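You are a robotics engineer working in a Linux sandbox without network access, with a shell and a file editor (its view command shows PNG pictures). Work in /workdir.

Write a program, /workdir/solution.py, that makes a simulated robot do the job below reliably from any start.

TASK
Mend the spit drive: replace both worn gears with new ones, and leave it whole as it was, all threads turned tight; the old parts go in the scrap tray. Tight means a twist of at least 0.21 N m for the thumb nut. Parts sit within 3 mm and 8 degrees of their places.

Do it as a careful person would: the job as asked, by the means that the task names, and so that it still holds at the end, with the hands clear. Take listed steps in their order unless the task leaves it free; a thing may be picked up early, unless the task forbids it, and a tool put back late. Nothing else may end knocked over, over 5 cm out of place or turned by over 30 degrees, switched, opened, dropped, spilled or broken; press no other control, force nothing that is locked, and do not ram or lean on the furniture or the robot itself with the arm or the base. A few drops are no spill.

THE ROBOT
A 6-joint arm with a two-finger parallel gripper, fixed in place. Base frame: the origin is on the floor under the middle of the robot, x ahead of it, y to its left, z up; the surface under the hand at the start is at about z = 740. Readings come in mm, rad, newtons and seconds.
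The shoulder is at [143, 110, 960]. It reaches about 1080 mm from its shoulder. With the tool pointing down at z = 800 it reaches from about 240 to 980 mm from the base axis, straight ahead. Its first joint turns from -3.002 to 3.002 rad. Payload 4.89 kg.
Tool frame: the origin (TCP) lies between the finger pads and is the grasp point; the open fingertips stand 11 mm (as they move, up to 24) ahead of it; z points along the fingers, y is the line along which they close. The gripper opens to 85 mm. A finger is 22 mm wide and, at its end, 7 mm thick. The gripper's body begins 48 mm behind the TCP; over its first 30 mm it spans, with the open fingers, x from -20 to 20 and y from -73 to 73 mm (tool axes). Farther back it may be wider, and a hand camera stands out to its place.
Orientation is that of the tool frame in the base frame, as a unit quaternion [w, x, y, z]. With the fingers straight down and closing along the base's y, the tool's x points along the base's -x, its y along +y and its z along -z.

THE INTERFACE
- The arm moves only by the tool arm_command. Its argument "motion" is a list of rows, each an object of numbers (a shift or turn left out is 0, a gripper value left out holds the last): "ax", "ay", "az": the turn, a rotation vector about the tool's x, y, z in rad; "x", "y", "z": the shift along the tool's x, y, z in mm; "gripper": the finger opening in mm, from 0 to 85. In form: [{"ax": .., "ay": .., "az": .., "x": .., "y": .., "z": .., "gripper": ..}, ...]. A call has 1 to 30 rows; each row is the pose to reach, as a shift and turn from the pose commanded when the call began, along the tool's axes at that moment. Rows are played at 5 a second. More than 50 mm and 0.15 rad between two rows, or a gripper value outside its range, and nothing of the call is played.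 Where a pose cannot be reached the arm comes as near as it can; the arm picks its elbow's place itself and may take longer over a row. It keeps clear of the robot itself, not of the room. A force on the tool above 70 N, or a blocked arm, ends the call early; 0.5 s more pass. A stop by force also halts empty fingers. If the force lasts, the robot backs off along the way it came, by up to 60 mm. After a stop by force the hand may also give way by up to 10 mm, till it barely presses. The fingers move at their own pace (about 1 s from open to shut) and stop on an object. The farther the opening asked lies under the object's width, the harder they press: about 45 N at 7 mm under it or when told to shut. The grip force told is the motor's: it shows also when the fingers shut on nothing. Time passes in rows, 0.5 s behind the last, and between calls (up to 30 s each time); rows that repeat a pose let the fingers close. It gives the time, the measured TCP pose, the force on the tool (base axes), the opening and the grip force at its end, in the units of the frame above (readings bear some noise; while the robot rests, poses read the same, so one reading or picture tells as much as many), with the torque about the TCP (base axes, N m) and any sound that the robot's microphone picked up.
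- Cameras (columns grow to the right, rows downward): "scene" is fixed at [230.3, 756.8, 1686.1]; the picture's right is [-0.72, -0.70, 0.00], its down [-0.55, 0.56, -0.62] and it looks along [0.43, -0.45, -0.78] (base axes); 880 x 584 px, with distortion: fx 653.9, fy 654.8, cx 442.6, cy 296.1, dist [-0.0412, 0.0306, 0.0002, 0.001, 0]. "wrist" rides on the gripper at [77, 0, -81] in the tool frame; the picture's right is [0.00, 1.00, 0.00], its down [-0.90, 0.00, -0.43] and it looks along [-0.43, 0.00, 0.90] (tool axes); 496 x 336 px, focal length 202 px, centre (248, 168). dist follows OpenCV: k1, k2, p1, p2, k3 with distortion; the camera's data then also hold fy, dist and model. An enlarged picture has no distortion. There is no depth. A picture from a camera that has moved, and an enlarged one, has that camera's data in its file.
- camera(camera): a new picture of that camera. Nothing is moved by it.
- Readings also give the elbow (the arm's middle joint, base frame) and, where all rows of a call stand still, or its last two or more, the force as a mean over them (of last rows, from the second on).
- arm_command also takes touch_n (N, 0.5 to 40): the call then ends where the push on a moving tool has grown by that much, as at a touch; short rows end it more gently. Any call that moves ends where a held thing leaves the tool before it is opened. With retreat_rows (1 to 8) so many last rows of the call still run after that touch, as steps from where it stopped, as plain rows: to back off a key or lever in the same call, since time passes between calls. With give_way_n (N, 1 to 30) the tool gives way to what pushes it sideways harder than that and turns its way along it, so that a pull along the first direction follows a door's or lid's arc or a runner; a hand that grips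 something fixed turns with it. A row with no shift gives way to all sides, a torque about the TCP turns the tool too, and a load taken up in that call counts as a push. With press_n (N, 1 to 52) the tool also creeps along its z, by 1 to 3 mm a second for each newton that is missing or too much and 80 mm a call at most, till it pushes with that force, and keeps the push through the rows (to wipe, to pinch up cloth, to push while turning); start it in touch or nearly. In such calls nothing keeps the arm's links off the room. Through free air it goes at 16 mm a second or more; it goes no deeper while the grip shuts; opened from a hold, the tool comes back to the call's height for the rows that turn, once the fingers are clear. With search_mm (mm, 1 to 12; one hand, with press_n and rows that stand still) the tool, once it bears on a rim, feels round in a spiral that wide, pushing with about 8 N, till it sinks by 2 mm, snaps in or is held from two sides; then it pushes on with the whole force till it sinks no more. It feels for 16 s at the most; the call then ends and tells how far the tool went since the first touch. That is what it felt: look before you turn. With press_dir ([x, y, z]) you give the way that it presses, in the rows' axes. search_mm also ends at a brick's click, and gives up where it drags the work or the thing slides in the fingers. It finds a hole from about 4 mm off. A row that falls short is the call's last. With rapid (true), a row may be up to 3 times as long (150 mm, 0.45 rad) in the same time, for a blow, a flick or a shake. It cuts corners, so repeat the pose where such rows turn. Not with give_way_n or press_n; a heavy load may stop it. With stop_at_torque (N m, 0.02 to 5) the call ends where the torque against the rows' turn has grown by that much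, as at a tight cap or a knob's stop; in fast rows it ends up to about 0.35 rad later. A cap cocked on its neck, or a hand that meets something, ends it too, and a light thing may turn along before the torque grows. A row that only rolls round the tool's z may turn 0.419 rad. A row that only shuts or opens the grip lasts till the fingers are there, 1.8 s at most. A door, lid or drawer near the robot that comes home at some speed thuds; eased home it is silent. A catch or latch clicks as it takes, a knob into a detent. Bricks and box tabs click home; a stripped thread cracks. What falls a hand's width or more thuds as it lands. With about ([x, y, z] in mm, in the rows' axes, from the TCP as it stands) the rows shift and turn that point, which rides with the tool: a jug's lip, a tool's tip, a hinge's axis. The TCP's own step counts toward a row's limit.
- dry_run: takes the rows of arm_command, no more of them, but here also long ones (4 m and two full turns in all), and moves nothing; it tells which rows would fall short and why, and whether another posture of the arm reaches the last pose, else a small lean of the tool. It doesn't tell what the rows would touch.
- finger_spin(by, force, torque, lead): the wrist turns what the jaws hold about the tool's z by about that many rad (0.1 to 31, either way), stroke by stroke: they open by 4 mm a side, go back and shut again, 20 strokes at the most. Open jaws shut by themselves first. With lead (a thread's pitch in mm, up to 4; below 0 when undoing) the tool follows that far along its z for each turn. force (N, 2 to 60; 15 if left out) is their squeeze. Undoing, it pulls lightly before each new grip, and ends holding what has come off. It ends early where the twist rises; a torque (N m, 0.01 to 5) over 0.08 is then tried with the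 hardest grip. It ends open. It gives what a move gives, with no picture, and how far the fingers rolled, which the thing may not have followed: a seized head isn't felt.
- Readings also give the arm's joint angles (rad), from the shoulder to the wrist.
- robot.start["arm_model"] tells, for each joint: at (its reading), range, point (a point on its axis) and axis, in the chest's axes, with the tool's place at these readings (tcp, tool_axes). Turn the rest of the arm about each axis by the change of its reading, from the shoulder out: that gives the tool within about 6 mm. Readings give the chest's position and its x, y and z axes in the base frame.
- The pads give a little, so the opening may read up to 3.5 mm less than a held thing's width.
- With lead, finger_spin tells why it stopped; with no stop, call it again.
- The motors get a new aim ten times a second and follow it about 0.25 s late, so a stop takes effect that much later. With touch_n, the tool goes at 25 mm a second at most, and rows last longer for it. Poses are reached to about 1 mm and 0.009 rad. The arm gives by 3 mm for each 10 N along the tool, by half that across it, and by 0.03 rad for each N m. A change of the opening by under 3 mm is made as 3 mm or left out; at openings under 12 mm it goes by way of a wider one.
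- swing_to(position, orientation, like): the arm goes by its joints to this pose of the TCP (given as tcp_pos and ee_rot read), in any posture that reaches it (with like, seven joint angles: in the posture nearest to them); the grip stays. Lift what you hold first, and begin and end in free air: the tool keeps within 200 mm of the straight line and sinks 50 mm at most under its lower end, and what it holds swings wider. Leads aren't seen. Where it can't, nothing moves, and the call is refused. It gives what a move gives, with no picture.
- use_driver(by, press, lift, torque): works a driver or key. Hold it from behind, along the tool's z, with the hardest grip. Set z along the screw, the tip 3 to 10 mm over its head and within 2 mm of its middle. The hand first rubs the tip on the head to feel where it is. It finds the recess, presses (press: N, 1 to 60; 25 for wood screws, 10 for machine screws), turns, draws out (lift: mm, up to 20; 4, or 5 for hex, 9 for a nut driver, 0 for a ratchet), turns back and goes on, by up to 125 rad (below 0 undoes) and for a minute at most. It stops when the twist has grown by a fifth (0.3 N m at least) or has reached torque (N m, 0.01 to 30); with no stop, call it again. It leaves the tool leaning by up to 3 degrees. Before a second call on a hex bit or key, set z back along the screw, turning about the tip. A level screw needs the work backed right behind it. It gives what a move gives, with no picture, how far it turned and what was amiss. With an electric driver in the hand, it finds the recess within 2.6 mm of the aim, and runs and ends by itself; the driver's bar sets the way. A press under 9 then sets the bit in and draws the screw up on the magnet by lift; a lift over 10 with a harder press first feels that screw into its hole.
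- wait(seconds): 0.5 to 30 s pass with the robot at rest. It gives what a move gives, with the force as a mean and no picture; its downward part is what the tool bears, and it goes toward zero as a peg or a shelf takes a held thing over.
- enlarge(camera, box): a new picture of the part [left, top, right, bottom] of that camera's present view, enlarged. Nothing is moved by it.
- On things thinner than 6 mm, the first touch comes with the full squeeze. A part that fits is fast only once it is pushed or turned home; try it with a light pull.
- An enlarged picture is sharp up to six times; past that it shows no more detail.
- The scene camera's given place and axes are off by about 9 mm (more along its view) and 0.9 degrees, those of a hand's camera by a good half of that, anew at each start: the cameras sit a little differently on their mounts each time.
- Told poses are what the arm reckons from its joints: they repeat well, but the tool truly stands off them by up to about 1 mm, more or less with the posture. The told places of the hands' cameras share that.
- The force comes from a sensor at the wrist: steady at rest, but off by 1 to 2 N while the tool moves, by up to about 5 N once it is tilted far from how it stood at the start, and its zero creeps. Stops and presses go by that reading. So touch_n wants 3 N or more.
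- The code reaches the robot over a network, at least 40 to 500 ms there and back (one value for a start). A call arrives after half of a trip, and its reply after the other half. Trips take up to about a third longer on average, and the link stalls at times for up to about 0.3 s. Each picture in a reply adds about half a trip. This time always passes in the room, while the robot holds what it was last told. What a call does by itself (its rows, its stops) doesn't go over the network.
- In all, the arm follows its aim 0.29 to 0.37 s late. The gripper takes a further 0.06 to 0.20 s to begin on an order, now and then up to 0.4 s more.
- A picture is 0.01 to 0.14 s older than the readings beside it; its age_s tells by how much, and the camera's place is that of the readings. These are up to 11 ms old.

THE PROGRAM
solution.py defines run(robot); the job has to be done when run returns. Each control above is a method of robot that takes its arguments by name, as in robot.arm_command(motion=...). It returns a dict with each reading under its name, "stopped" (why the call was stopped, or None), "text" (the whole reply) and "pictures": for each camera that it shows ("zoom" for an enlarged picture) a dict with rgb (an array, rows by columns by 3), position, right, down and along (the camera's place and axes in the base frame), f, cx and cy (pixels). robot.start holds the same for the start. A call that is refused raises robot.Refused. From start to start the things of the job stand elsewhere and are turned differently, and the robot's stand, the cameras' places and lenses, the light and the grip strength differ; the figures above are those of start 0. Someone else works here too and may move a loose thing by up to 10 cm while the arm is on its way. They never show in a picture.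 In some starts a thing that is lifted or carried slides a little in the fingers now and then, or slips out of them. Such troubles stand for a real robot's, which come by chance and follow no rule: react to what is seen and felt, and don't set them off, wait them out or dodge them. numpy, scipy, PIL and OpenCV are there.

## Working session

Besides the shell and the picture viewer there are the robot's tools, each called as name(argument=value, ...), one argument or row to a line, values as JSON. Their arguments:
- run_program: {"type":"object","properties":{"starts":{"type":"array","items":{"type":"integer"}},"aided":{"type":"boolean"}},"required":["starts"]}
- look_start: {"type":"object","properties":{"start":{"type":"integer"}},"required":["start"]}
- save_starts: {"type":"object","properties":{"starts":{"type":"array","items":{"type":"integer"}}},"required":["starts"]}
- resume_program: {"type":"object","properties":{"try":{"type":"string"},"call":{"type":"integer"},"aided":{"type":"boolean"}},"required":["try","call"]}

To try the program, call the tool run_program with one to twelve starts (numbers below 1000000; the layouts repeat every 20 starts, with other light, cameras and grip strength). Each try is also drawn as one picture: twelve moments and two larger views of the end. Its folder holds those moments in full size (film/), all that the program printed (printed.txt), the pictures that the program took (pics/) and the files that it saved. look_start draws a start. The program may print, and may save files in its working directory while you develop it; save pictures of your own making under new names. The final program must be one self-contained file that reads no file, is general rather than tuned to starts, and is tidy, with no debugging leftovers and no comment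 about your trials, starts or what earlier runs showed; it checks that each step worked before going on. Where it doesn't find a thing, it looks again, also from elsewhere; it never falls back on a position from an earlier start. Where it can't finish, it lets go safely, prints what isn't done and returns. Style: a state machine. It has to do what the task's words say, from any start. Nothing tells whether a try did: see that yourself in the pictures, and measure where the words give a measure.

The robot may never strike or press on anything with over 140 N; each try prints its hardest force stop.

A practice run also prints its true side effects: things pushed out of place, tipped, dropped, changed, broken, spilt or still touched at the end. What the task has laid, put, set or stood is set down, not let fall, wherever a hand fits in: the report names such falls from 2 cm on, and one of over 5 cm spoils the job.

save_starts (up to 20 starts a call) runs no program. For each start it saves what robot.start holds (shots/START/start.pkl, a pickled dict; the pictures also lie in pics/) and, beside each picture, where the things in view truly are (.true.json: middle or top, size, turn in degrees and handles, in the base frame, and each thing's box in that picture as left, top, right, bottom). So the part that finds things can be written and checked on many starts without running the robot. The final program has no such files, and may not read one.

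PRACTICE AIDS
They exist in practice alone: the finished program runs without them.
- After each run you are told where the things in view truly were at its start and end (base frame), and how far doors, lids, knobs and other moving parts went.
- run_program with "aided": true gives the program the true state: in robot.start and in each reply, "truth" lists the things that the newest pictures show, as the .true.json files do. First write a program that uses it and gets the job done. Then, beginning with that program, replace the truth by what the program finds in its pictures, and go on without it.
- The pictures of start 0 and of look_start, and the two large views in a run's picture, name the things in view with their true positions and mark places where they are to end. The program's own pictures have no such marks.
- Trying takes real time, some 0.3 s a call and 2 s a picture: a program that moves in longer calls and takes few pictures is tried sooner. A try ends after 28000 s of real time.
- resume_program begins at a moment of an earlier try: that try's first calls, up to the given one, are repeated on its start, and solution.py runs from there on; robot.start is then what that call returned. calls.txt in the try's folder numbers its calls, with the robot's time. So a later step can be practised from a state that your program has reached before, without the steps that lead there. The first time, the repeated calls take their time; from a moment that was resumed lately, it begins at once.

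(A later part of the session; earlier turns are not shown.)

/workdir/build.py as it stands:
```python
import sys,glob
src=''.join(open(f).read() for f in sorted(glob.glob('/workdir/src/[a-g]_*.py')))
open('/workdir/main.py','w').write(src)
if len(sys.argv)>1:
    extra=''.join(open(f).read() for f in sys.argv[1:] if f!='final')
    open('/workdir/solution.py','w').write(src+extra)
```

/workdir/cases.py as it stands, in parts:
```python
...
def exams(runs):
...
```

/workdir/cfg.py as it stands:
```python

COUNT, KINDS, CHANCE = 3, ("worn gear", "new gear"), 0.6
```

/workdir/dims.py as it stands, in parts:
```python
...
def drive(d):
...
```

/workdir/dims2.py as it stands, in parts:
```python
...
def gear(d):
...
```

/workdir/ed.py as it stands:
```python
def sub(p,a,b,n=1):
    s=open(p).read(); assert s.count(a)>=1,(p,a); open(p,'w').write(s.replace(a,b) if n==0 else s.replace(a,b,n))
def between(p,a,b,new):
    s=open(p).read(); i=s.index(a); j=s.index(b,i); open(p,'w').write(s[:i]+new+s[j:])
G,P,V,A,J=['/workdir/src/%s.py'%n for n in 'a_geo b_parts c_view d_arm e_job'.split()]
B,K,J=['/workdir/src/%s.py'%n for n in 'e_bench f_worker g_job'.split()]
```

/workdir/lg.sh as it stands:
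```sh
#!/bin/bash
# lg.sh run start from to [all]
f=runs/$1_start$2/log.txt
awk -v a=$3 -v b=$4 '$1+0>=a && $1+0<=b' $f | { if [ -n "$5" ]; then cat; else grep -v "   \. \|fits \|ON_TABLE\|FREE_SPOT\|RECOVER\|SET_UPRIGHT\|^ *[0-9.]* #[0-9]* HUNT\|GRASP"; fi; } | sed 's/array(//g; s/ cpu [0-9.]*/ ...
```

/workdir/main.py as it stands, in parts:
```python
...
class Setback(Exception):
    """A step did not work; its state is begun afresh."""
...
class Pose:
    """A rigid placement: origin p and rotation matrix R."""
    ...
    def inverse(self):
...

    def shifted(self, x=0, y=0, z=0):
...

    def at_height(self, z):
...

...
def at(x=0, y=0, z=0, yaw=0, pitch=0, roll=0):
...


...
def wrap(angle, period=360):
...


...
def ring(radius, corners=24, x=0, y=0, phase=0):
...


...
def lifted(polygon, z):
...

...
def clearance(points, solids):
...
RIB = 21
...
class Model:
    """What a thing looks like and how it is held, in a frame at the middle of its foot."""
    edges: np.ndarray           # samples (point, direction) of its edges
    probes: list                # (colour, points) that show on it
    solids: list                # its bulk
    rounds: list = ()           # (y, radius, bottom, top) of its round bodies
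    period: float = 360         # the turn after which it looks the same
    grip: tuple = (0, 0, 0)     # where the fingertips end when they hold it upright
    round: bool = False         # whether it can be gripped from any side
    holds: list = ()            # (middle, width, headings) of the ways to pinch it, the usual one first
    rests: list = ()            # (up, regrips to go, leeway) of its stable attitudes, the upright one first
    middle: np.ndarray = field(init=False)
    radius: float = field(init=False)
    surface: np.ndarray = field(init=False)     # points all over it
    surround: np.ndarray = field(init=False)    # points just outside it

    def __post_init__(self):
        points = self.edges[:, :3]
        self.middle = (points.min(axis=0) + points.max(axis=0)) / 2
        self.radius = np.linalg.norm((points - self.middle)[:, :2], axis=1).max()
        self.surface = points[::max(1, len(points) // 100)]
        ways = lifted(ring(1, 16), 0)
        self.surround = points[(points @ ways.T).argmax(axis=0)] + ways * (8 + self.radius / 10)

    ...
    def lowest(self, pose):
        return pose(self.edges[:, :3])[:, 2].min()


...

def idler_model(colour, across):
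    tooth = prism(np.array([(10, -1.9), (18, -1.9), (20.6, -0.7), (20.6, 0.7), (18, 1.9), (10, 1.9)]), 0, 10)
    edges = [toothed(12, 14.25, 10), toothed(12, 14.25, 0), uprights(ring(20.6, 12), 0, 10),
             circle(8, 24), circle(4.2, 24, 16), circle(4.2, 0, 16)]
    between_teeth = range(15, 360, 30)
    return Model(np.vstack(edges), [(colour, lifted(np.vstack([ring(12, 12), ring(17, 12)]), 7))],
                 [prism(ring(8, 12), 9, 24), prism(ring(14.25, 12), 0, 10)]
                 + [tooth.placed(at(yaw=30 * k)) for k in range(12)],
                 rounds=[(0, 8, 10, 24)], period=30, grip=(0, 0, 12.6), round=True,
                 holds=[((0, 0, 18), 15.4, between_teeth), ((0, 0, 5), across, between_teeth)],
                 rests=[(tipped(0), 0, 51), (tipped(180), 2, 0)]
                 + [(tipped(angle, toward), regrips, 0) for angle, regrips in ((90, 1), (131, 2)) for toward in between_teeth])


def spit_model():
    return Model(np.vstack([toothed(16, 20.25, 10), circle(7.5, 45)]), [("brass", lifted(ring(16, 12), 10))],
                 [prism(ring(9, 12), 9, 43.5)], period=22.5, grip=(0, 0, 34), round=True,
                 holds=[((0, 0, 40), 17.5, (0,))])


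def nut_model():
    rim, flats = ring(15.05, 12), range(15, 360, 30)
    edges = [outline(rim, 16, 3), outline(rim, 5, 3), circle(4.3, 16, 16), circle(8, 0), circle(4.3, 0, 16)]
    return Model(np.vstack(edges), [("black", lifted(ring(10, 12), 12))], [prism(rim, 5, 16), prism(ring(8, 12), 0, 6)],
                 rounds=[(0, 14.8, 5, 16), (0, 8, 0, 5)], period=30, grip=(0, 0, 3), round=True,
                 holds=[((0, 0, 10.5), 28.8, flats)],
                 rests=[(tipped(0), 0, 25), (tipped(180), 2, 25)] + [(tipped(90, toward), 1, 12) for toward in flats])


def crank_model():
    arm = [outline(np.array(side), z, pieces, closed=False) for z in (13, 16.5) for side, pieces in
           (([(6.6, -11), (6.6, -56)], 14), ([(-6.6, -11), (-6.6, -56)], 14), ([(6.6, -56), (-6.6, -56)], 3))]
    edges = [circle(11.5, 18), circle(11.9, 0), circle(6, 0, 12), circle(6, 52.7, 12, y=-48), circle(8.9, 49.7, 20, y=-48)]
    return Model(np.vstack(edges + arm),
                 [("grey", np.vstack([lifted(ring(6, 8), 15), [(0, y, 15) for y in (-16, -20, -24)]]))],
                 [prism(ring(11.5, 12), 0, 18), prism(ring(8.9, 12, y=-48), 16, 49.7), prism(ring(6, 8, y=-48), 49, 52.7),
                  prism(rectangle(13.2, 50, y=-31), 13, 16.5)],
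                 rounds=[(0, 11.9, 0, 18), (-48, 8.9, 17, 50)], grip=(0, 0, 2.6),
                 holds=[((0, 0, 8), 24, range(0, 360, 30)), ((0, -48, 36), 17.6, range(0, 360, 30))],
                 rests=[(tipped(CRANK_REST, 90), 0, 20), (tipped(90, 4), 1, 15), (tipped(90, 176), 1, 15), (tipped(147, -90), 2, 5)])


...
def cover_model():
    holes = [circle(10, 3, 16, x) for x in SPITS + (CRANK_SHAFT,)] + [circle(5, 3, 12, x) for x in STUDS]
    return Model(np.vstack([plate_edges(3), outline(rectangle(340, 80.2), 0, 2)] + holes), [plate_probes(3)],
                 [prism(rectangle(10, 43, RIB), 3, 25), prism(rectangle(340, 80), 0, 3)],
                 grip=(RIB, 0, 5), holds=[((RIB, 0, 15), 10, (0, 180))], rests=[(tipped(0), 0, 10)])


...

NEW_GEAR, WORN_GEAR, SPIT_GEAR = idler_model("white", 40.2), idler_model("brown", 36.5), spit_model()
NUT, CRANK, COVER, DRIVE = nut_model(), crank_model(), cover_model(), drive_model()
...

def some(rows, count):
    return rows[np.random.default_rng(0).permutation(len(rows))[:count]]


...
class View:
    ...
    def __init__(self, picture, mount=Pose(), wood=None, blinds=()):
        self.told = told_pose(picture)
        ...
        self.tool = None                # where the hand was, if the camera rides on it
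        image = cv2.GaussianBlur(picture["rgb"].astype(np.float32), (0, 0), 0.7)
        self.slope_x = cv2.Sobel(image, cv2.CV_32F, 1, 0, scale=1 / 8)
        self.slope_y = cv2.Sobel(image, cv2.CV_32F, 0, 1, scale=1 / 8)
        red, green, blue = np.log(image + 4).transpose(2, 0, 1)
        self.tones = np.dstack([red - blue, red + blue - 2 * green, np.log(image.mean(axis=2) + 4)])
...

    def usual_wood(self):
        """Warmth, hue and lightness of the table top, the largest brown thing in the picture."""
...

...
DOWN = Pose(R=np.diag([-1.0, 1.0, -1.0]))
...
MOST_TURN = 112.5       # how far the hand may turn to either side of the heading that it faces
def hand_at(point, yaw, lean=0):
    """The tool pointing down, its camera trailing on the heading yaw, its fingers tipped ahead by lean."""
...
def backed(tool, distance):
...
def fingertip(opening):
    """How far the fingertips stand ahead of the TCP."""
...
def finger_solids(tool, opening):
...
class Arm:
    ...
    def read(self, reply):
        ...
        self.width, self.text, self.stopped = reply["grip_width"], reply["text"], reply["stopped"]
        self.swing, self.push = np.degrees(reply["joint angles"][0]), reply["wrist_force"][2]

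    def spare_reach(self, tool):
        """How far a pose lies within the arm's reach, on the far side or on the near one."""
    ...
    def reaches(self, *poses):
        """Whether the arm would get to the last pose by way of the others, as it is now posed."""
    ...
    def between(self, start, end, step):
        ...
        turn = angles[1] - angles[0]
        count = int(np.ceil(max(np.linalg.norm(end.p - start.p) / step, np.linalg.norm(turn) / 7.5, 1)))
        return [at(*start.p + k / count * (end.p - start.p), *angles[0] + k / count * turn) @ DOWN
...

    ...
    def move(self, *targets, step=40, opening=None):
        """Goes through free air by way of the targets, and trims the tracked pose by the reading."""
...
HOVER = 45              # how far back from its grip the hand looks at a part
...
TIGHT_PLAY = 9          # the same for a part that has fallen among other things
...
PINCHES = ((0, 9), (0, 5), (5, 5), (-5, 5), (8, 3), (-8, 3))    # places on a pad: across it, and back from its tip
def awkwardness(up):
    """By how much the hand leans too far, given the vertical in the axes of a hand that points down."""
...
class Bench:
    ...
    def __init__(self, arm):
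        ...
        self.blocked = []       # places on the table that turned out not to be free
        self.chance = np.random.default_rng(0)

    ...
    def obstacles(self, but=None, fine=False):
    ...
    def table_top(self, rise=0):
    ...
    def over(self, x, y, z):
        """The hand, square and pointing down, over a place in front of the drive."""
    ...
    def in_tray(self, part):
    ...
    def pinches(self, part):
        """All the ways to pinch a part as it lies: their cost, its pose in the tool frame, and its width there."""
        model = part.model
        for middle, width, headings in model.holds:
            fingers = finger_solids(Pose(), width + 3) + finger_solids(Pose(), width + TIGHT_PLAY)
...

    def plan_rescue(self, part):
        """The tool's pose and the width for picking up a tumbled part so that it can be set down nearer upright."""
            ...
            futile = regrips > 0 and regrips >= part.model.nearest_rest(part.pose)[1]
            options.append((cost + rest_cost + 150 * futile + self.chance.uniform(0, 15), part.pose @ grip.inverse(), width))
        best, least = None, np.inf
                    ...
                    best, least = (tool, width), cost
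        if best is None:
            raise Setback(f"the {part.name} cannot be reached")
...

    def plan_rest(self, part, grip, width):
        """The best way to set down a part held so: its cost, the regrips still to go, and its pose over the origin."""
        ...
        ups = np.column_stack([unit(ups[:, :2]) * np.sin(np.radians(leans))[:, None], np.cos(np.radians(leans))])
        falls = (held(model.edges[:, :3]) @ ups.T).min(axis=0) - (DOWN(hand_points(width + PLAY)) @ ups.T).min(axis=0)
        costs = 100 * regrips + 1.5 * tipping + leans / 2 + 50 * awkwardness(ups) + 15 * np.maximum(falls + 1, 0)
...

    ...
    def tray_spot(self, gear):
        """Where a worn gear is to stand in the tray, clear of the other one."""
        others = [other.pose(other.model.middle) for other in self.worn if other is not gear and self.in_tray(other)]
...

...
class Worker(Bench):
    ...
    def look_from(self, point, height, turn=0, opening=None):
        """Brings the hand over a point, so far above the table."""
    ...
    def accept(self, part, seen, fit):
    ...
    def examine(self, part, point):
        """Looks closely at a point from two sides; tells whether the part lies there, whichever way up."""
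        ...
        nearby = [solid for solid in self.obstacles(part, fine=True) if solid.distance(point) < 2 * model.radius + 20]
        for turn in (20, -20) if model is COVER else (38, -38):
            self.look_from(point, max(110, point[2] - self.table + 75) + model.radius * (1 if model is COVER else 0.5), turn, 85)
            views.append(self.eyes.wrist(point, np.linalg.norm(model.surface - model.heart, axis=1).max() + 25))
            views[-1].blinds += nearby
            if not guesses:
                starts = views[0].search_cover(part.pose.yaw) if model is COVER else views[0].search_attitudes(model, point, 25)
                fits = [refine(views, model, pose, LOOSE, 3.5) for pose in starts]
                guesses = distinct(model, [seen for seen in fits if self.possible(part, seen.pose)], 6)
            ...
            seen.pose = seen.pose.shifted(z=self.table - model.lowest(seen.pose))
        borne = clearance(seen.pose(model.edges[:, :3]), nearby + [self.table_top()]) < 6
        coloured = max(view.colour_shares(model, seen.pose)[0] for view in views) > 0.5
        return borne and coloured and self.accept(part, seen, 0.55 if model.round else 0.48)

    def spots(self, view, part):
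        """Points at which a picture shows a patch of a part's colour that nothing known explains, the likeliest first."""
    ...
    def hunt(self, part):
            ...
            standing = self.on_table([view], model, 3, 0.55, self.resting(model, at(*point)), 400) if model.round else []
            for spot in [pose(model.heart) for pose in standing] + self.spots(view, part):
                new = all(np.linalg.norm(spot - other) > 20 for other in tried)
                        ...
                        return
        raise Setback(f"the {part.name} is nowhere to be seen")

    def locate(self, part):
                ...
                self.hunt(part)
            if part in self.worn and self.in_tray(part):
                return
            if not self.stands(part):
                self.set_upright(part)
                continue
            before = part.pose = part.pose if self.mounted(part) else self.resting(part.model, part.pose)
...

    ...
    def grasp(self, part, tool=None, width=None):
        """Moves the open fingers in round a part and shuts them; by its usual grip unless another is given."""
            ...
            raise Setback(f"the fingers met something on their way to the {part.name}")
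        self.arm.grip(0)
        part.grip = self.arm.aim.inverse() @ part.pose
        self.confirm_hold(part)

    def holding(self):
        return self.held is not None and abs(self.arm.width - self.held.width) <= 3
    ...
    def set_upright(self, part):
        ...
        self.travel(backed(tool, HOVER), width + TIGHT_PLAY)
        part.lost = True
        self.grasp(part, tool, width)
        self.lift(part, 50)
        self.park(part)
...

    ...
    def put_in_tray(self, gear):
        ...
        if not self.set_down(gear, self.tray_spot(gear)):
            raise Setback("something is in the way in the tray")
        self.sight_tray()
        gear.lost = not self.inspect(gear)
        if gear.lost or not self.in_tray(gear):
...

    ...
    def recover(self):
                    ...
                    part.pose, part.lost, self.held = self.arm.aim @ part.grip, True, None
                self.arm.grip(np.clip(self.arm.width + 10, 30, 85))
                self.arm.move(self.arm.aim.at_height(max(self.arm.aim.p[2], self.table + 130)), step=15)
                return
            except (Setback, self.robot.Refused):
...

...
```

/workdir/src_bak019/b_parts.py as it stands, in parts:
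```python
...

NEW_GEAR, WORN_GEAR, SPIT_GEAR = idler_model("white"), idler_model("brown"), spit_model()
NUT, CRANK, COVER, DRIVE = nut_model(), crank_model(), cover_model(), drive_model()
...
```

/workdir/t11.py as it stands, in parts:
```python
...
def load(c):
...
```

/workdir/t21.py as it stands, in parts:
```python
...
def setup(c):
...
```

View /workdir/m.png

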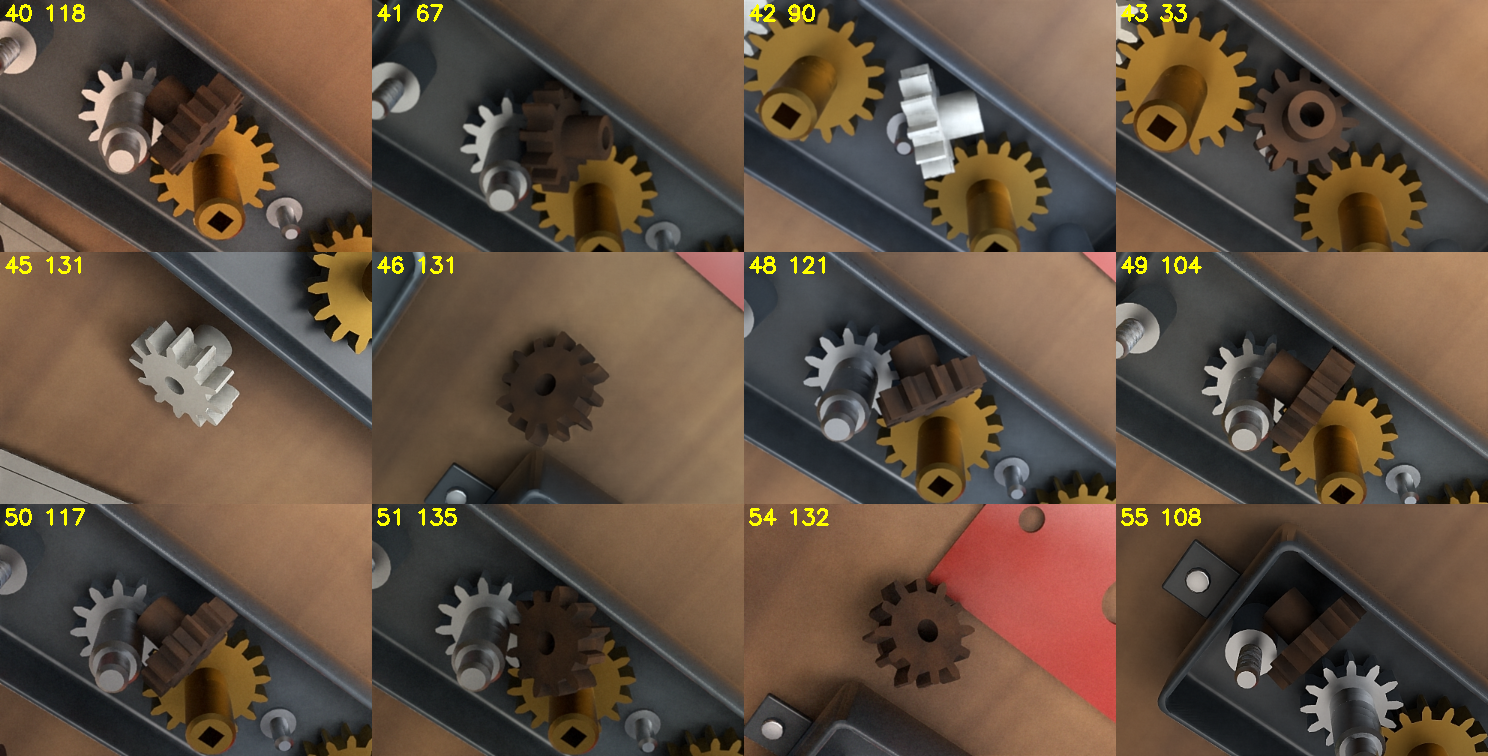

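```bash
cd /workdir; cat > e2.py <<'EOF'
from ed import *
sub(P,'''    holds: list = ()            # (middle, width, headings) of the ways to pinch it, the usual one first
''','''    holds: list = ()            # (frame, width) of the ways to pinch it along the frame's y, the usual one first
''')
sub(P,'''    surface: np.ndarray = field(init=False)     # points all over it
''','''    points: np.ndarray = field(init=False)      # points all over it
    surface: np.ndarray = field(init=False)     # fewer of them
''')
sub(P,'''        points = self.edges[:, :3]
        self.middle''','''        flanks = [lifted(ring(radius, 16, 0, y), z) for y, radius, bottom, top in self.rounds for z in np.arange(bottom, top, 4)]
        points = self.points = np.vstack([self.edges[:, :3]] + flanks)
        self.middle''')
sub(P,"return pose(self.edges[:, :3])[:, 2].min()","return pose(self.points)[:, 2].min()")
sub(P,'''def idler_model(colour, across):''','''def crosswise(middle, width, headings):
    """Pinches that close level, along each of some headings."""
    return [(at(*middle, closing - 90), width) for closing in headings]


def idler_model(colour):''')
sub(P,'''holds=[((0, 0, 18), 15.4, between_teeth), ((0, 0, 5), across, between_teeth)],''',
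'''holds=crosswise((0, 0, 18), 15.4, between_teeth) + crosswise((0, 0, 5), 40.2, between_teeth)
                 + [(at(yaw=turn) @ at(14.5, 0, 5, roll=side), 10) for turn in range(0, 360, 30) for side in (90, -90)],''')
sub(P,"holds=[((0, 0, 40), 17.5, (0,))]","holds=crosswise((0, 0, 40), 17.5, [0])")
sub(P,"holds=[((0, 0, 10.5), 28.8, flats)],","holds=crosswise((0, 0, 10.5), 28.8, flats) + [(at(z=8, roll=side), 16) for side in (90, -90)],")
sub(P,"holds=[((0, 0, 8), 24, range(0, 360, 30)), ((0, -48, 36), 17.6, range(0, 360, 30))],","holds=crosswise((0, 0, 8), 24, range(0, 360, 30)) + crosswise((0, -48, 36), 17.6, range(0, 360, 30)),")
sub(P,"holds=[((RIB, 0, 15), 10, (0, 180))]","holds=crosswise((RIB, 0, 15), 10, (0, 180))")
sub(P,'idler_model("white", 40.2), idler_model("brown", 36.5)','idler_model("white"), idler_model("brown")')
between(B,'''        for middle, width, headings in model.holds:''','''    def plan_rescue''','''        for (frame, width), approach in itertools.product(model.holds, range(0, 360, 10)):
            pads = frame @ hand_at((0, 0, 0), 0, approach)
            hand = part.pose @ pads @ DOWN
            if awkwardness(hand.R[2]) > 0 or abs(wrap(hand.yaw - self.arm.facing)) > MOST_TURN:
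                continue
            fingers = finger_solids(Pose(), width + 3) + finger_solids(Pose(), width + TIGHT_PLAY)
            for across, depth in PINCHES:
                grip = (pads @ at(across, 0, depth - fingertip(width))).inverse()
                body = grip(model.points)
                if body[:, 2].min() > -42 and clearance(body, fingers) > 0.5:
                    yield hand.tilt / 2 + 3 * abs(across) + 3 * (9 - depth), grip, width

''')
sub(B,"held(model.edges[:, :3])","held(model.points)")
sub(K,"seen.pose(model.edges[:, :3])","seen.pose(model.points)")
sub(A,"np.linalg.norm(turn) / 7.5","np.abs(turn).sum() / 8")
EOF
python3 e2.py; python3 build.py; cat > t22.py <<'EOF'
from t21 import *
for c,p,R in pickle.load(open('tumbled_023.pkl','rb')):
    if c['tilt']<20: continue
    b,k,part=setup(c); part.pose=b.drive@Pose(p,R); t=time.time()
    solids=b.obstacles(part,fine=True)+[b.table_top(-1.3)]; best={}
    n=0
    for cost,grip,width in b.pinches(part):
        tool=part.pose@grip.inverse(); n+=1
        room=b.room(tool,width+TIGHT_PLAY,solids,True)
        if room>best.get(width,(-99,))[0]: best[width]=(room,(tool@DOWN).tilt,b.plan_rest(part,grip,width)[:2])
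    print(c['dir'][-2:],c['tilt'],c['true'][:2],n,{w:'room %.1f lean %.0f rest %.0f/%d'%(v[0],v[1],*v[2]) for w,v in best.items()},'%.0fs'%(time.time()-t))
EOF
python3 t22.py
```

```text
40 118 [ 93.  -16.6] 662 {15.4: 'room -6.5 lean 45 rest 79/0', 40.2: 'room 2.6 lean 22 rest 120/1', 10: 'room 3.6 lean 33 rest 96/0'} 9s
41 67 [ 92.8 -22.4] 529 {15.4: 'room -0.2 lean 22 rest 25/0', 40.2: 'room -1.1 lean 14 rest 64/0', 10: 'room 2.8 lean 26 rest 96/0'} 6s
42 90 [-66.8 -20.8] 387 {15.4: 'room -1.0 lean 50 rest 25/0', 40.2: 'room -0.7 lean 10 rest 101/0', 10: 'room 7.7 lean 3 rest 96/0'} 6s
42 90 [-381.6 -221.3] 576 {15.4: 'room 18.5 lean 0 rest 79/0', 40.2: 'room 19.8 lean 0 rest 96/0', 10: 'room 32.1 lean 5 rest 96/0'} 8s
43 33 [-61.1 -19.1] 754 {15.4: 'room 3.3 lean 24 rest 5/0', 40.2: 'room -0.8 lean 30 rest 15/0', 10: 'room -5.0 lean 61 rest 96/0'} 12s
45 131 [ 9.9 62.8] 693 {15.4: 'room -1.8 lean 31 rest 101/0', 40.2: 'room 15.4 lean 9 rest 125/1', 10: 'room -1.4 lean 41 rest 96/0'} 12s
45 90 [-300.1 -202.2] 576 {15.4: 'room 18.5 lean 1 rest 79/0', 40.2: 'room 19.6 lean 1 rest 96/0', 10: 'room 32.2 lean 4 rest 96/0'} 9s
46 131 [177.9 -65.8] 694 {15.4: 'room -1.5 lean 31 rest 105/1', 40.2: 'room 16.5 lean 1 rest 120/1', 10: 'room 10.8 lean 46 rest 96/0'} 12s
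48 121 [ 89.1 -21.6] 605 {15.4: 'room -1.4 lean 56 rest 91/0', 40.2: 'room 1.3 lean 22 rest 106/0', 10: 'room 5.1 lean 46 rest 96/0'} 10s
49 104 [ 97.1 -16.6] 636 {15.4: 'room -4.0 lean 48 rest 101/0', 40.2: 'room 1.2 lean 46 rest 64/0', 10: 'room 9.4 lean 21 rest 96/0'} 10s
50 117 [ 91.8 -16.1] 647 {15.4: 'room -4.1 lean 59 rest 79/0', 40.2: 'room 1.4 lean 6 rest 115/1', 10: 'room 5.3 lean 27 rest 96/0'} 11s
51 135 [ 81.3 -18.8] 671 {15.4: 'room -3.9 lean 44 rest 101/0', 40.2: 'room 2.3 lean 29 rest 210/2', 10: 'room 0.5 lean 45 rest 96/0'} 11s
54 132 [163.3 -71.3] 700 {15.4: 'room -1.4 lean 31 rest 105/1', 40.2: 'room 15.2 lean 11 rest 115/1', 10: 'room 5.4 lean 44 rest 96/0'} 11s
55 108 [143.4 -16.7] 629 {15.4: 'room -6.0 lean 29 rest 101/0', 40.2: 'room 1.1 lean 35 rest 120/1', 10: 'room 3.4 lean 31 rest 96/0'} 10s
```

```bash
cd /workdir; for a in "51 351 385" "51 524 550" "46 424 450" "49 426 450" "50 519 545" "48 380 405"; do echo == $a; ./lg.sh 023 $a | grep "SPOTS\|guesses\|anyhow\|EXAMINE" | head -4 | sed 's/worn gear//' | cut -c1-150; done
```

```text
== 51 351 385
 357.7 #136 SPOTS  -> [[ 79.9, -20.5, 27.2]), [174.8, -32.2, 42.6])]
 360.8 #138 guesses [(0.5, 135), (0.36, 44), (0.27, 65), (0.26, 111), (0.22, 114), (0.25, 156)]
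 366.7 #140 anyhow fit 0.54 shown 0.50 [ 89.2 -16.9 38.6] y-108.9 t134.8
 366.7 #140 EXAMINE  -> at [ 79.9 -20.5 27.2] False [ 89.2 -16.9 38.7] y-108.9 t134.7 | true [ 81.3 -18.8 2.5] y-109.0 t0.0 tilt 135
== 51 524 550
 530.8 #204 SPOTS  -> [[ 83.8, -28. , 44.5]), [142.7, -48.7, 44.4])]
 533.9 #206 guesses [(0.5, 134), (0.43, 106), (0.36, 107), (0.34, 80), (0.35, 45), (0.27, 114)]
 539.6 #208 anyhow fit 0.53 shown 0.50 [ 89.1 -16.8 38.7] y-108.9 t134.8
 539.6 #208 EXAMINE  -> at [ 83.8 -28. 44.5] False [ 89. -16.8 38.7] y-109.0 t134.8 | true [ 81.3 -18.8 2.5] y-109.0 t0.0 tilt 135
== 46 424 450
 430.1 #177 SPOTS  -> [[182.6, -61.7, 10. ]), [261.3, -92.9, 38. ]), [ 99.9, 348.3, 10. ])]
 433.0 #179 guesses [(0.57, 131), (0.38, 49), (0.21, 104), (0.23, 157), (0.23, 108), (0.21, 163)]
 438.6 #181 anyhow fit 0.54 shown 0.50 [186.7 -68.8 21.3] y-139.9 t130.8
 438.6 #181 EXAMINE  -> at [182.6 -61.7 10. ] False [187. -68.9 21.7] y140.9 t130.7 | true [177.9 -65.8 -12.6] y5.1 t0.0 tilt 131
== 49 426 450
 433.1 #194 SPOTS  -> [[ 94.7, -16.7, 27.1]), [226.9, -50.7, 30.3])]
 435.8 #196 guesses [(0.68, 75), (0.67, 105), (0.38, 90), (0.34, 104), (0.32, 85), (0.27, 93)]
 441.1 #198 anyhow fit 0.47 shown 0.46 [ 94.3 -16.4 34.9] y-66.6 t75.0
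 441.1 #198 EXAMINE  -> at [ 94.7 -16.7 27.1] False [ 85. -18.2 38.1] y-65.7 t104.3 | true [ 97.1 -16.6 7.9] y101.0 t0.0 tilt 104
== 50 519 545
 526.4 #211 SPOTS  -> [[ 91.5, -13.3, 29.7]), [228.9, -47.8, 35.2]), [227.9, -8.5, 36.8])]
 529.8 #213 guesses [(0.44, 105), (0.39, 91), (0.35, 91), (0.3, 64), (0.28, 90), (0.26, 85)]
 535.2 #215 anyhow fit 0.54 shown 0.50 [ 81.3 -16. 38.3] y-20.3 t115.5
 535.2 #215 EXAMINE  -> at [ 91.5 -13.3 29.7] False [ 81.1 -16.5 39.1] y-19.6 t117.1 | true [ 91.8 -16.1 8.2] y85.1 t0.0 tilt 117
== 48 380 405
 387.2 #147 SPOTS  -> [[ 84.1, -27. , 44.4]), [226.4, -44.9, 32.1]), [128.9, -47.6, 44.2])]
 390.4 #149 guesses [(0.39, 107), (0.37, 122), (0.37, 101), (0.34, 95), (0.33, 87), (0.32, 77)]
 390.4 #149 EXAMINE  -> at [ 84.1 -27. 44.4] False [ 79.2 -17.7 37.7] y-12.8 t121.3 | true [ 89.1 -21.6 6.9] y69.1 t0.0 tilt 121
 394.5 #151 guesses []
```

```bash
cd /workdir; cat > t23.py <<'EOF'
# examine replay with gain variants
from t21 import *
import multiprocessing as mp
def one(a):
    c,gain=a
    b,k,part=setup(c); part.lost=True
    for o in b.worn+b.new:
        if o is not part and np.linalg.norm(b.drive.inverse()(o.pose.p)[:2]-c['true'][:2])<15: o.lost=True
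    V=[W(p,85,*k) for p in c['pics']]
    for v in V:
        im=cv2.GaussianBlur(v.rgb.astype(np.float32),(0,0),gain[1])
        if gain[0]: im=gain[0]*np.sqrt(im+4)
        v.slope_x=cv2.Sobel(im,cv2.CV_32F,1,0,scale=1/8); v.slope_y=cv2.Sobel(im,cv2.CV_32F,0,1,scale=1/8)
    vs=iter(V); got=[]; gs=[]
    old=main.fit_anyhow; oldd=main.distinct
    main.fit_anyhow=lambda *a:(got.append(old(*a)),got[-1])[1]
    main.distinct=lambda *a:(gs.append(oldd(*a)),gs[-1])[1]
    b.look_from=lambda *a,**kw:None; b.eyes.wrist=lambda *a:next(vs)
    b.examine(part,b.drive(c['pt'])); main.fit_anyhow=old; main.distinct=oldd
    if not got: return '   --    '
    L=b.drive.inverse()@got[0].pose
    good=np.linalg.norm(L(part.model.middle)[:2]-c['true'][:2])<3 and abs(L.tilt-c['tilt'])<6
    return '%.2f/%.2f%s'%(gs[0][0].fit,got[0].fit,' ' if good else 'X')
if __name__=='__main__':
    G=[(0,.7),(24,.7),(34,.9),(48,1.1)]
    C=[c for c in exams(['023']) if c['name']=='worn gear' and c['tilt']>20]
    C=[c for i,c in enumerate(C) if c['got']=='False' and sum(x['dir']==c['dir'] and x['got']=='False' for x in C[:i])<2 or all(x['dir']!=c['dir'] for x in C[:i])]
    with mp.Pool(2) as P: r=P.map(one,[(c,g) for c in C for g in G])
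    for i,c in enumerate(C): print(c['dir'][-2:],c['n'],c['tilt'],c['got'],*r[len(G)*i:len(G)*(i+1)])
EOF
export OMP_NUM_THREADS=1 OPENBLAS_NUM_THREADS=1; time python3 t23.py
```

```text
40 124 118 True 0.69/0.69  0.68/0.71  0.69/0.70  0.68/0.69 
41 130 67 True 0.55/0.57  0.61/0.63  0.61/0.63  0.62/0.62 
43 167 33 True 0.76/0.76  0.77/0.76  0.76/0.76  0.75/0.74 
46 124 131 True 0.62/0.58  0.67/0.63  0.67/0.61  0.64/0.60 
46 181 131 False 0.57/0.56  0.63/0.62  0.63/0.62  0.64/0.62 
48 124 121 True 0.69/0.64  0.71/0.67  0.72/0.69  0.69/0.67 
49 124 104 True 0.66/0.64  0.70/0.69  0.72/0.70  0.73/0.68 
49 198 104 False 0.65/0.69  0.64/0.71  0.65/0.70  0.63/0.70 
49 206 104 False 0.57/0.44X 0.57/0.46X 0.57/0.30X 0.57/0.41X
50 133 117 True 0.58/0.60  0.65/0.61  0.59/0.62  0.60/0.60 
50 215 117 False 0.62/0.63  0.51/0.45  0.58/0.51  0.52/0.65 
50 233 117 False 0.60/0.44X 0.53/0.54X 0.53/0.46X 0.59/0.47X
51 124 135 True 0.53/0.57  0.62/0.65  0.62/0.65  0.58/0.63 
51 140 135 False 0.50/0.54  0.61/0.66  0.63/0.66  0.63/0.65 
51 208 135 False 0.49/0.53  0.56/0.62  0.50/0.63  0.52/0.62 
54 130 132 True 0.72/0.71  0.72/0.74  0.73/0.72  0.72/0.71 
55 124 108 True 0.78/0.66  0.85/0.72  0.84/0.69  0.83/0.69 
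real	3m35.057s
user	6m26.841s
sys	0m4.270s
```

```bash
cd /workdir; cat t17.py; cat t16.py | head -30
```

```text
from t16 import *
import sys
for n in (277,293):
    v,dr=view_at('runs/021_start13',n,24); r=sightings(v,CRANK,dr@at(105,0,86,15),4,1,15,FREE,2); print(n,'%.2f'%r[0].fit,pf(dr.inverse()@r[0].pose))
for name in ('new gear','worn gear','thumb nut','cover'):
    rows={}
    for c in insp(['021'],name):
        model=MODEL[name]; v,dr=view_at(c['dir'],c['n'],c['w'])
        z=c['p'][2] if name!='cover' or c['p'][2]>0 else 0
        start=dr@at(c['p'][0]+1,c['p'][1]-1,z,c['yaw']+(2 if model.round else .5))
        fr=FREE if c['held'] else (10,10,10,5,5,30) if c['span']==6 else FLAT
        r=sightings(v,model,start,*((4,1,3 if model is COVER else 15) if c['held'] else (c['span'],1+model.radius/60,6 if model is COVER else 25)),fr,2)
        if not r: print('none',c); continue
        P=dr.inverse()@r[0].pose; e=P.p-c['true']
        rows.setdefault((name,'held' if c['held'] else 'seat' if c['span']==6 else 'tab' if z<6 else 'mnt'),[]).append([float(c['old']),r[0].fit,*e,P.tilt-c['tilt'],wrap(P.yaw-c['tyaw'],model.period)])
    for k,a in rows.items():
        a=np.array(a); print(k,len(a),'old min %.2f new min %.2f med %.2f'%(a[:,0].min(),a[:,1].min(),np.median(a[:,1])),'err mean',a[:,2:].mean(0),'max',np.abs(a[:,2:]).max(0))
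from t15 import *
import time
def insp(runs,name):
    for d in sorted(sum((glob.glob('runs/%s_start*'%r) for r in runs),[])):
        L=open(d+'/log.txt').read().split('\n')
        for i,l in enumerate(L):
            m=re.search(r'#(\d+) (INSPECT|SIGHT_HELD) %s( \d+)? -> (True |False )?\[(.*?)\] y(\S+) t(\S+) .*\| true \[(.*?)\] y(\S+) t\S+ tilt (\d+)'%name,l)
            if m:
                w=float(re.search(r' w (\S+)',[x for x in L[:i] if '   . ' in x][-1])[1])
                yield dict(dir=d,n=int(m[1]),held=m[2]!='INSPECT',span=int(m[3] or 12),p=vec(m[5]),yaw=float(m[6]),t=float(m[7]),true=vec(m[8]),tyaw=float(m[9]),tilt=int(m[10]),w=w,old=re.search(r'fits \[\((\S+),',L[i-1]+' fits [(0,')[1])
if __name__=='__main__':
  for c in insp(['021'],'crank'):
    v,dr=view_at(c['dir'],c['n'],c['w']); t=time.time()
    if c['tilt']>10: start,fr=dr@at(*c['p'][:2],3.3,15,roll=16),(30,30,1,4,4,30)
    elif c['held']: start,fr=dr@at(105,0,86,15),FREE
    else: start,fr=dr@at(105,0,48,15),(30,30,1,4,4,30) if c['n']<40 else (10,10,10,5,5,30)
    r=sightings(v,CRANK,start,*((4,1,15) if c['held'] else (c['span'],1.6,25)),fr,2)
    P=dr.inverse()@r[0].pose; T=at(*c['true'],c['tyaw'])((0,22.5,0))
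    print(c['dir'][-2:],c['n'],'held'*c['held'],'old',c['old'],'new %.2f'%r[0].fit,pf(P),'| true',T,c['tyaw'],c['tilt'],'%.1f'%(time.time()-t))
```

```bash
cd /workdir; export OMP_NUM_THREADS=1 OPENBLAS_NUM_THREADS=1; mkdir -p alt; cp *.py alt/; ln -sfn ../runs alt/runs; ln -sfn ../shots alt/shots; cd alt; python3 - <<'EOF'
s=open('main.py').read()
s=s.replace('''        self.slope_x = cv2.Sobel(image, cv2.CV_32F, 1, 0, scale=1 / 8)
        self.slope_y = cv2.Sobel(image, cv2.CV_32F, 0, 1, scale=1 / 8)
''','''        self.slope_x, self.slope_y = (cv2.Sobel(np.sqrt(image + 4), cv2.CV_32F, *order, scale=3) for order in ((1, 0), (0, 1)))
''')
open('main.py','w').write(s)
EOF
head -5 rp.py; (python3 t17.py > /tmp/new.txt 2>&1 &) ; cd ..; python3 t17.py > /tmp/old.txt 2>&1; sleep 8; paste -d'\n' /tmp/old.txt /tmp/new.txt | sed 's/old min [0-9.]* //; s/  */ /g' | cut -c1-150
```

```text
from main import *
import json,glob
from PIL import Image
from ortho import draw
np.set_printoptions(precision=1,suppress=True,linewidth=200)
277 0.64 [104.9 0. 85.4] y14.3 t0.6
277 0.65 [104.9 0.1 85.4] y14.3 t0.7
293 0.65 [105.3 0.1 85.7] y13.3 t0.7
293 0.71 [105.5 -0.5 85. ] y13.1 t0.8
('new gear', 'tab') 19 new min 0.88 med 0.93 err mean [ 0.2 -0.1 -0.9 0. 0. ] max [1. 1.1 1.7 0. 0.5]
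('new gear', 'tab') 19 new min 0.88 med 0.93 err mean [ 0.2 -0.1 -0.9 0. 0. ] max [1. 1.1 1.7 0. 0.5]
('new gear', 'held') 16 new min 0.81 med 0.86 err mean [ 0.3 -0.1 -0.8 0.2 0.1] max [1.1 1.1 1.9 0.6 0.4]
('new gear', 'held') 16 new min 0.82 med 0.86 err mean [ 0.3 -0.1 -0.8 0.2 0.2] max [1. 1.1 1.8 0.6 0.5]
('new gear', 'seat') 16 new min 0.89 med 0.92 err mean [ 0.2 -0.1 -0.9 0.2 -0.1] max [1. 0.7 2. 0.3 0.4]
('new gear', 'seat') 16 new min 0.89 med 0.92 err mean [ 0.2 -0.1 -0.7 0.2 -0.1] max [1. 0.8 1.8 0.3 0.4]
('worn gear', 'mnt') 16 new min 0.70 med 0.72 err mean [ 0.2 -0.1 -0.9 0. -0. ] max [0.8 0.7 1.7 0. 0.1]
('worn gear', 'mnt') 16 new min 0.71 med 0.74 err mean [ 0.2 -0.1 -0.9 0. -0. ] max [0.8 0.7 1.7 0. 0.1]
('worn gear', 'tab') 26 new min 0.74 med 0.78 err mean [ 0.3 -0.2 -0.8 0. 0.1] max [1.2 1.2 1.7 0. 0.5]
('worn gear', 'tab') 26 new min 0.66 med 0.78 err mean [ 0.4 -0.2 -0.8 0. 0.1] max [1.2 1.2 1.7 0. 0.5]
('thumb nut', 'mnt') 16 new min 0.90 med 0.97 err mean [ 0.3 -0.2 -0.9 0. -0.1] max [0.9 0.8 1.7 0. 0.2]
('thumb nut', 'mnt') 16 new min 0.93 med 0.97 err mean [ 0.3 -0.2 -0.9 0. -0.1] max [0.9 0.8 1.7 0. 0.3]
('thumb nut', 'tab') 10 new min 0.91 med 0.97 err mean [ 0.1 -0.4 -0.8 0. -0.1] max [0.5 1. 1.1 0. 0.6]
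('thumb nut', 'tab') 10 new min 0.94 med 0.99 err mean [ 0.1 -0.4 -0.8 0. -0. ] max [0.5 1. 1.1 0. 0.5]
('thumb nut', 'held') 10 new min 0.83 med 0.92 err mean [ 0.2 -0.1 -0.9 0.3 0. ] max [1. 0.9 1.4 0.5 0.7]
('thumb nut', 'held') 10 new min 0.92 med 0.97 err mean [ 0.2 -0.1 -1. 0.3 -0.1] max [1. 0.8 1.5 0.5 0.7]
('thumb nut', 'seat') 10 new min 0.94 med 0.98 err mean [ 0.1 -0.1 -1. 0.2 -0.1] max [0.7 0.4 1.3 0.4 0.6]
('thumb nut', 'seat') 10 new min 0.97 med 0.97 err mean [ 0.1 0. -1.1 0.3 -0. ] max [0.7 0.3 1.4 0.5 0.6]
('cover', 'mnt') 8 new min 0.70 med 0.73 err mean [ 0.1 -0.4 -0.9 0. -0. ] max [0.7 1. 1.7 0. 0.1]
('cover', 'mnt') 8 new min 0.57 med 0.67 err mean [ 0.1 -0.6 -0.9 0. -0. ] max [0.7 1.1 1.7 0. 0.1]
('cover', 'tab') 9 new min 0.87 med 0.89 err mean [ 0.1 -0. -0.9 0. -0. ] max [0.8 0.8 1.7 0. 0.3]
('cover', 'tab') 9 new min 0.77 med 0.80 err mean [ 0.1 -0.2 -0.9 0. -0.1] max [0.8 1.1 1.7 0. 0.3]
('cover', 'held') 5 new min 0.66 med 0.68 err mean [ 0.5 -0.4 -0.6 0.5 -0.1] max [0.8 0.9 1. 0.7 0.6]
('cover', 'held') 5 new min 0.57 med 0.62 err mean [ 0.5 -0.5 -0.7 0.6 -0.1] max [0.8 0.9 0.9 0.8 0.6]
('cover', 'seat') 5 new min 0.72 med 0.74 err mean [-0.2 -0.5 -0.7 0.5 0. ] max [0.8 0.8 0.9 0.8 0.1]
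('cover', 'seat') 5 new min 0.62 med 0.68 err mean [-0.3 -0.6 -0.7 0.7 0. ] max [0.9 0.8 1. 1. 0.1]
```

```bash
cd /workdir; rm -rf alt; cat > e2.py <<'EOF'
from ed import *
sub(V,'''        image = cv2.GaussianBlur(picture["rgb"].astype(np.float32), (0, 0), 0.7)
        self.slope_x = cv2.Sobel(image, cv2.CV_32F, 1, 0, scale=1 / 8)
        self.slope_y = cv2.Sobel(image, cv2.CV_32F, 0, 1, scale=1 / 8)
''','''        image = self.image = cv2.GaussianBlur(picture["rgb"].astype(np.float32), (0, 0), 0.7)
        self.slope_x, self.slope_y = slopes_of(image)
''')
sub(V,'''def some(rows, count):''','''def slopes_of(image):
    return [cv2.Sobel(image, cv2.CV_32F, *order, scale=1 / 8) for order in ((1, 0), (0, 1))]


def some(rows, count):''')
sub(V,'''    def usual_wood(self):''','''    def lift_shadows(self):
        """Lets faint edges on dark things count."""
        self.slope_x, self.slope_y = slopes_of(24 * np.sqrt(self.image + 4))

    def usual_wood(self):''')
sub(K,'''        for turn in (20, -20) if model is COVER else (38, -38):
            self.look_from(point, max(110, point[2] - self.table + 75) + model.radius * (1 if model is COVER else 0.5), turn, 85)
''','''        height = max(110, point[2] - self.table + 75) + model.radius * (1 if model is COVER else 0.5)
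        for turn in (20, -20) if model is COVER else self.chance.permutation((38, -38)) + self.chance.uniform(-30, 30):
            self.look_from(point, height, turn, 85)
''')
sub(K,'''            views[-1].blinds += nearby
''','''            views[-1].blinds += nearby
            if model.round:
                views[-1].lift_shadows()
''')
sub(K,"self.accept(part, seen, 0.55 if model.round else 0.48)","self.accept(part, seen, 0.52 if model.round else 0.48)")
between(K,'''            for spot in [pose(model.heart)''','''        raise Setback(f"the {part.name} is nowhere''','''            spots = [pose(model.heart) for pose in standing] + self.spots(view, part)
            for spot in spots[:1] + spots:
                often = sum(np.linalg.norm(spot - other) < 20 for other in tried) > 2 * (spot is spots[0])
                if not often and clearance(spot, self.obstacles(part, fine=True)) > 0 and self.arm.spare_reach(hand_at(spot, 0)) > -200:
                    tried.append(spot)
                    if self.examine(part, spot):
                        return
''')
sub(K,'''            if part in self.worn and self.in_tray(part):
                return
''','''            if part in self.worn and self.in_tray(part):
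                if part.aside:
                    return
                part.aside = True       # having fallen in, it is taken up once more to be set down properly
''')
sub(K,'''            raise Setback("something is in the way in the tray")
''','''            raise Setback("something is in the way in the tray")
        gear.aside = True
''')
sub(K,'''        self.arm.grip(0)
        part.grip = self.arm.aim.inverse() @ part.pose
''','''        self.arm.grip(0)
        part.grip = self.arm.aim.inverse() @ part.pose
        if width:
            part.width = np.clip(round(self.arm.width), width - 4, width)
''')
sub(K,'''        part.lost = True
        self.grasp(part, tool, width)''','''        part.lost = True
        self.pinched.append(tool)
        self.grasp(part, tool, width)''')
sub(K,'''                self.arm.grip(np.clip(self.arm.width + 10, 30, 85))
                self.arm.move(self.arm.aim.at_height(max(self.arm.aim.p[2], self.table + 130)), step=15)
''','''                if self.arm.squeeze > 5:
                    self.arm.grip(np.clip(self.arm.width + TIGHT_PLAY, 15, 85))
                out = backed(self.arm.aim, 30)
                self.arm.move(out, out.at_height(max(out.p[2], self.table + 130)), step=15)
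''')
sub(A,'''        self.swing, self.push = np.degrees(reply["joint angles"][0]), reply["wrist_force"][2]
''','''        self.swing, self.push, self.squeeze = np.degrees(reply["joint angles"][0]), reply["wrist_force"][2], reply["grip_force"]
''')
sub(B,'''        self.chance = np''','''        self.pinched = []       # the tool's poses in earlier tries at tumbled parts
        self.chance = np''')
between(B,'''            options.append((cost + rest_cost''','''        if best is None:''','''            tool = part.pose @ grip.inverse()
            tries = sum(np.linalg.norm(tool.p - other.p) < 15 and (tool.R * other.R).sum(axis=0).min() > 0.9 for other in self.pinched)
            options.append((cost + rest_cost + 150 * futile + 120 * tries + self.chance.uniform(0, 15), tool, width))
        best, least = None, np.inf
        for cost, tool, width in sorted(options, key=lambda option: option[0]):
            if cost >= least:
                break
            if min(self.arm.spare_reach(pose) for pose in (tool, backed(tool, HOVER), tool.shifted(z=60))) > 5:
                room = self.room(tool, width + TIGHT_PLAY, solids, fine=True)
                cost += 25 * max(0, 3.5 - room) + 150 * max(0, -room)
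                if cost < least and room > -3 and self.arm.reaches(self.over(0, -120, 130), tool):
                    best, least = (tool, width), cost
''')
EOF
python3 e2.py; python3 build.py; grep -n "^ *[0-9.]* #.* w [0-9]" runs/023_start55/log.txt | head -0; python3 - <<'EOF'
import pickle
s=pickle.load(open('/workdir/shots/0/start.pkl','rb')); print(s['grip_force'])
EOF
grep -h "grip_force" -r runs/00[4-9]*/printed.txt | head -3; cat > t22.py <<'EOF'
from t21 import *
for c,p,R in pickle.load(open('tumbled_023.pkl','rb')):
    if c['tilt']<20: continue
    b,k,part=setup(c); part.pose=b.drive@Pose(p,R); t=time.time(); out=[]
    solids=b.obstacles(part,fine=True)+[b.table_top(-1.3)]
    for i in range(3):
        tool,w=b.plan_rescue(part); b.pinched.append(tool); r=b.plan_rest(part,tool.inverse()@part.pose,w)
        out.append('w%.0f room %.1f lean %.0f rest %.0f/%d'%(w,b.room(tool,w+9,solids,True),(tool@DOWN).tilt,r[0],r[1]))
    print(c['dir'][-2:],c['tilt'],out,'%.0fs'%((time.time()-t)/3))
EOF
OMP_NUM_THREADS=1 python3 t22.py
```

```text
0.1
grip_force: 0.1
40 118 ['w10 room 3.6 lean 33 rest 96/0', 'w40 room 2.2 lean 20 rest 115/1', 'w10 room 2.8 lean 49 rest 96/0'] 7s
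41 67 ['w10 room 2.8 lean 26 rest 96/0', 'w10 room 1.7 lean 29 rest 96/0', 'w15 room -0.2 lean 22 rest 25/0'] 8s
42 90 ['w10 room 3.3 lean 7 rest 96/0', 'w10 room 4.9 lean 23 rest 96/0', 'w10 room 0.6 lean 7 rest 96/0'] 3s
42 90 ['w40 room 9.1 lean 30 rest 64/0', 'w40 room 13.8 lean 0 rest 79/0', 'w15 room 9.1 lean 30 rest 30/0'] 2s
43 33 ['w15 room 3.3 lean 24 rest 5/0', 'w15 room 3.1 lean 23 rest 5/0', 'w15 room 3.3 lean 24 rest 5/0'] 7s
45 131 ['w40 room 6.8 lean 1 rest 120/1', 'w40 room 3.5 lean 23 rest 120/1', 'w40 room 4.3 lean 31 rest 101/0'] 4s
45 90 ['w40 room 11.7 lean 10 rest 74/0', 'w15 room 9.1 lean 30 rest 30/0', 'w10 room 29.5 lean 4 rest 96/0'] 2s
46 131 ['w40 room 5.4 lean 11 rest 115/1', 'w40 room 5.4 lean 11 rest 115/1', 'w10 room 9.1 lean 46 rest 96/0'] 3s
48 121 ['w10 room 2.9 lean 35 rest 96/0', 'w10 room 4.5 lean 52 rest 96/0', 'w10 room 1.8 lean 34 rest 96/0'] 5s
49 104 ['w10 room 3.3 lean 20 rest 96/0', 'w10 room 3.9 lean 21 rest 96/0', 'w10 room 2.4 lean 21 rest 96/0'] 5s
50 117 ['w10 room 3.5 lean 27 rest 96/0', 'w40 room 0.5 lean 27 rest 79/0', 'w10 room 4.3 lean 40 rest 96/0'] 7s
51 135 ['w40 room 1.6 lean 23 rest 130/1', 'w10 room 0.3 lean 45 rest 96/0', 'w40 room 0.0 lean 15 rest 115/1'] 8s
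54 132 ['w40 room 9.2 lean 11 rest 115/1', 'w10 room 5.4 lean 44 rest 96/0', 'w10 room 5.4 lean 44 rest 96/0'] 4s
55 108 ['w10 room 3.4 lean 31 rest 96/0', 'w10 room 1.8 lean 29 rest 96/0', 'w40 room 0.6 lean 41 rest 74/0'] 6s
```

```bash
cd /workdir; python3 build.py hook.py cfg.py exp5.py
```

```text
(no output)
```

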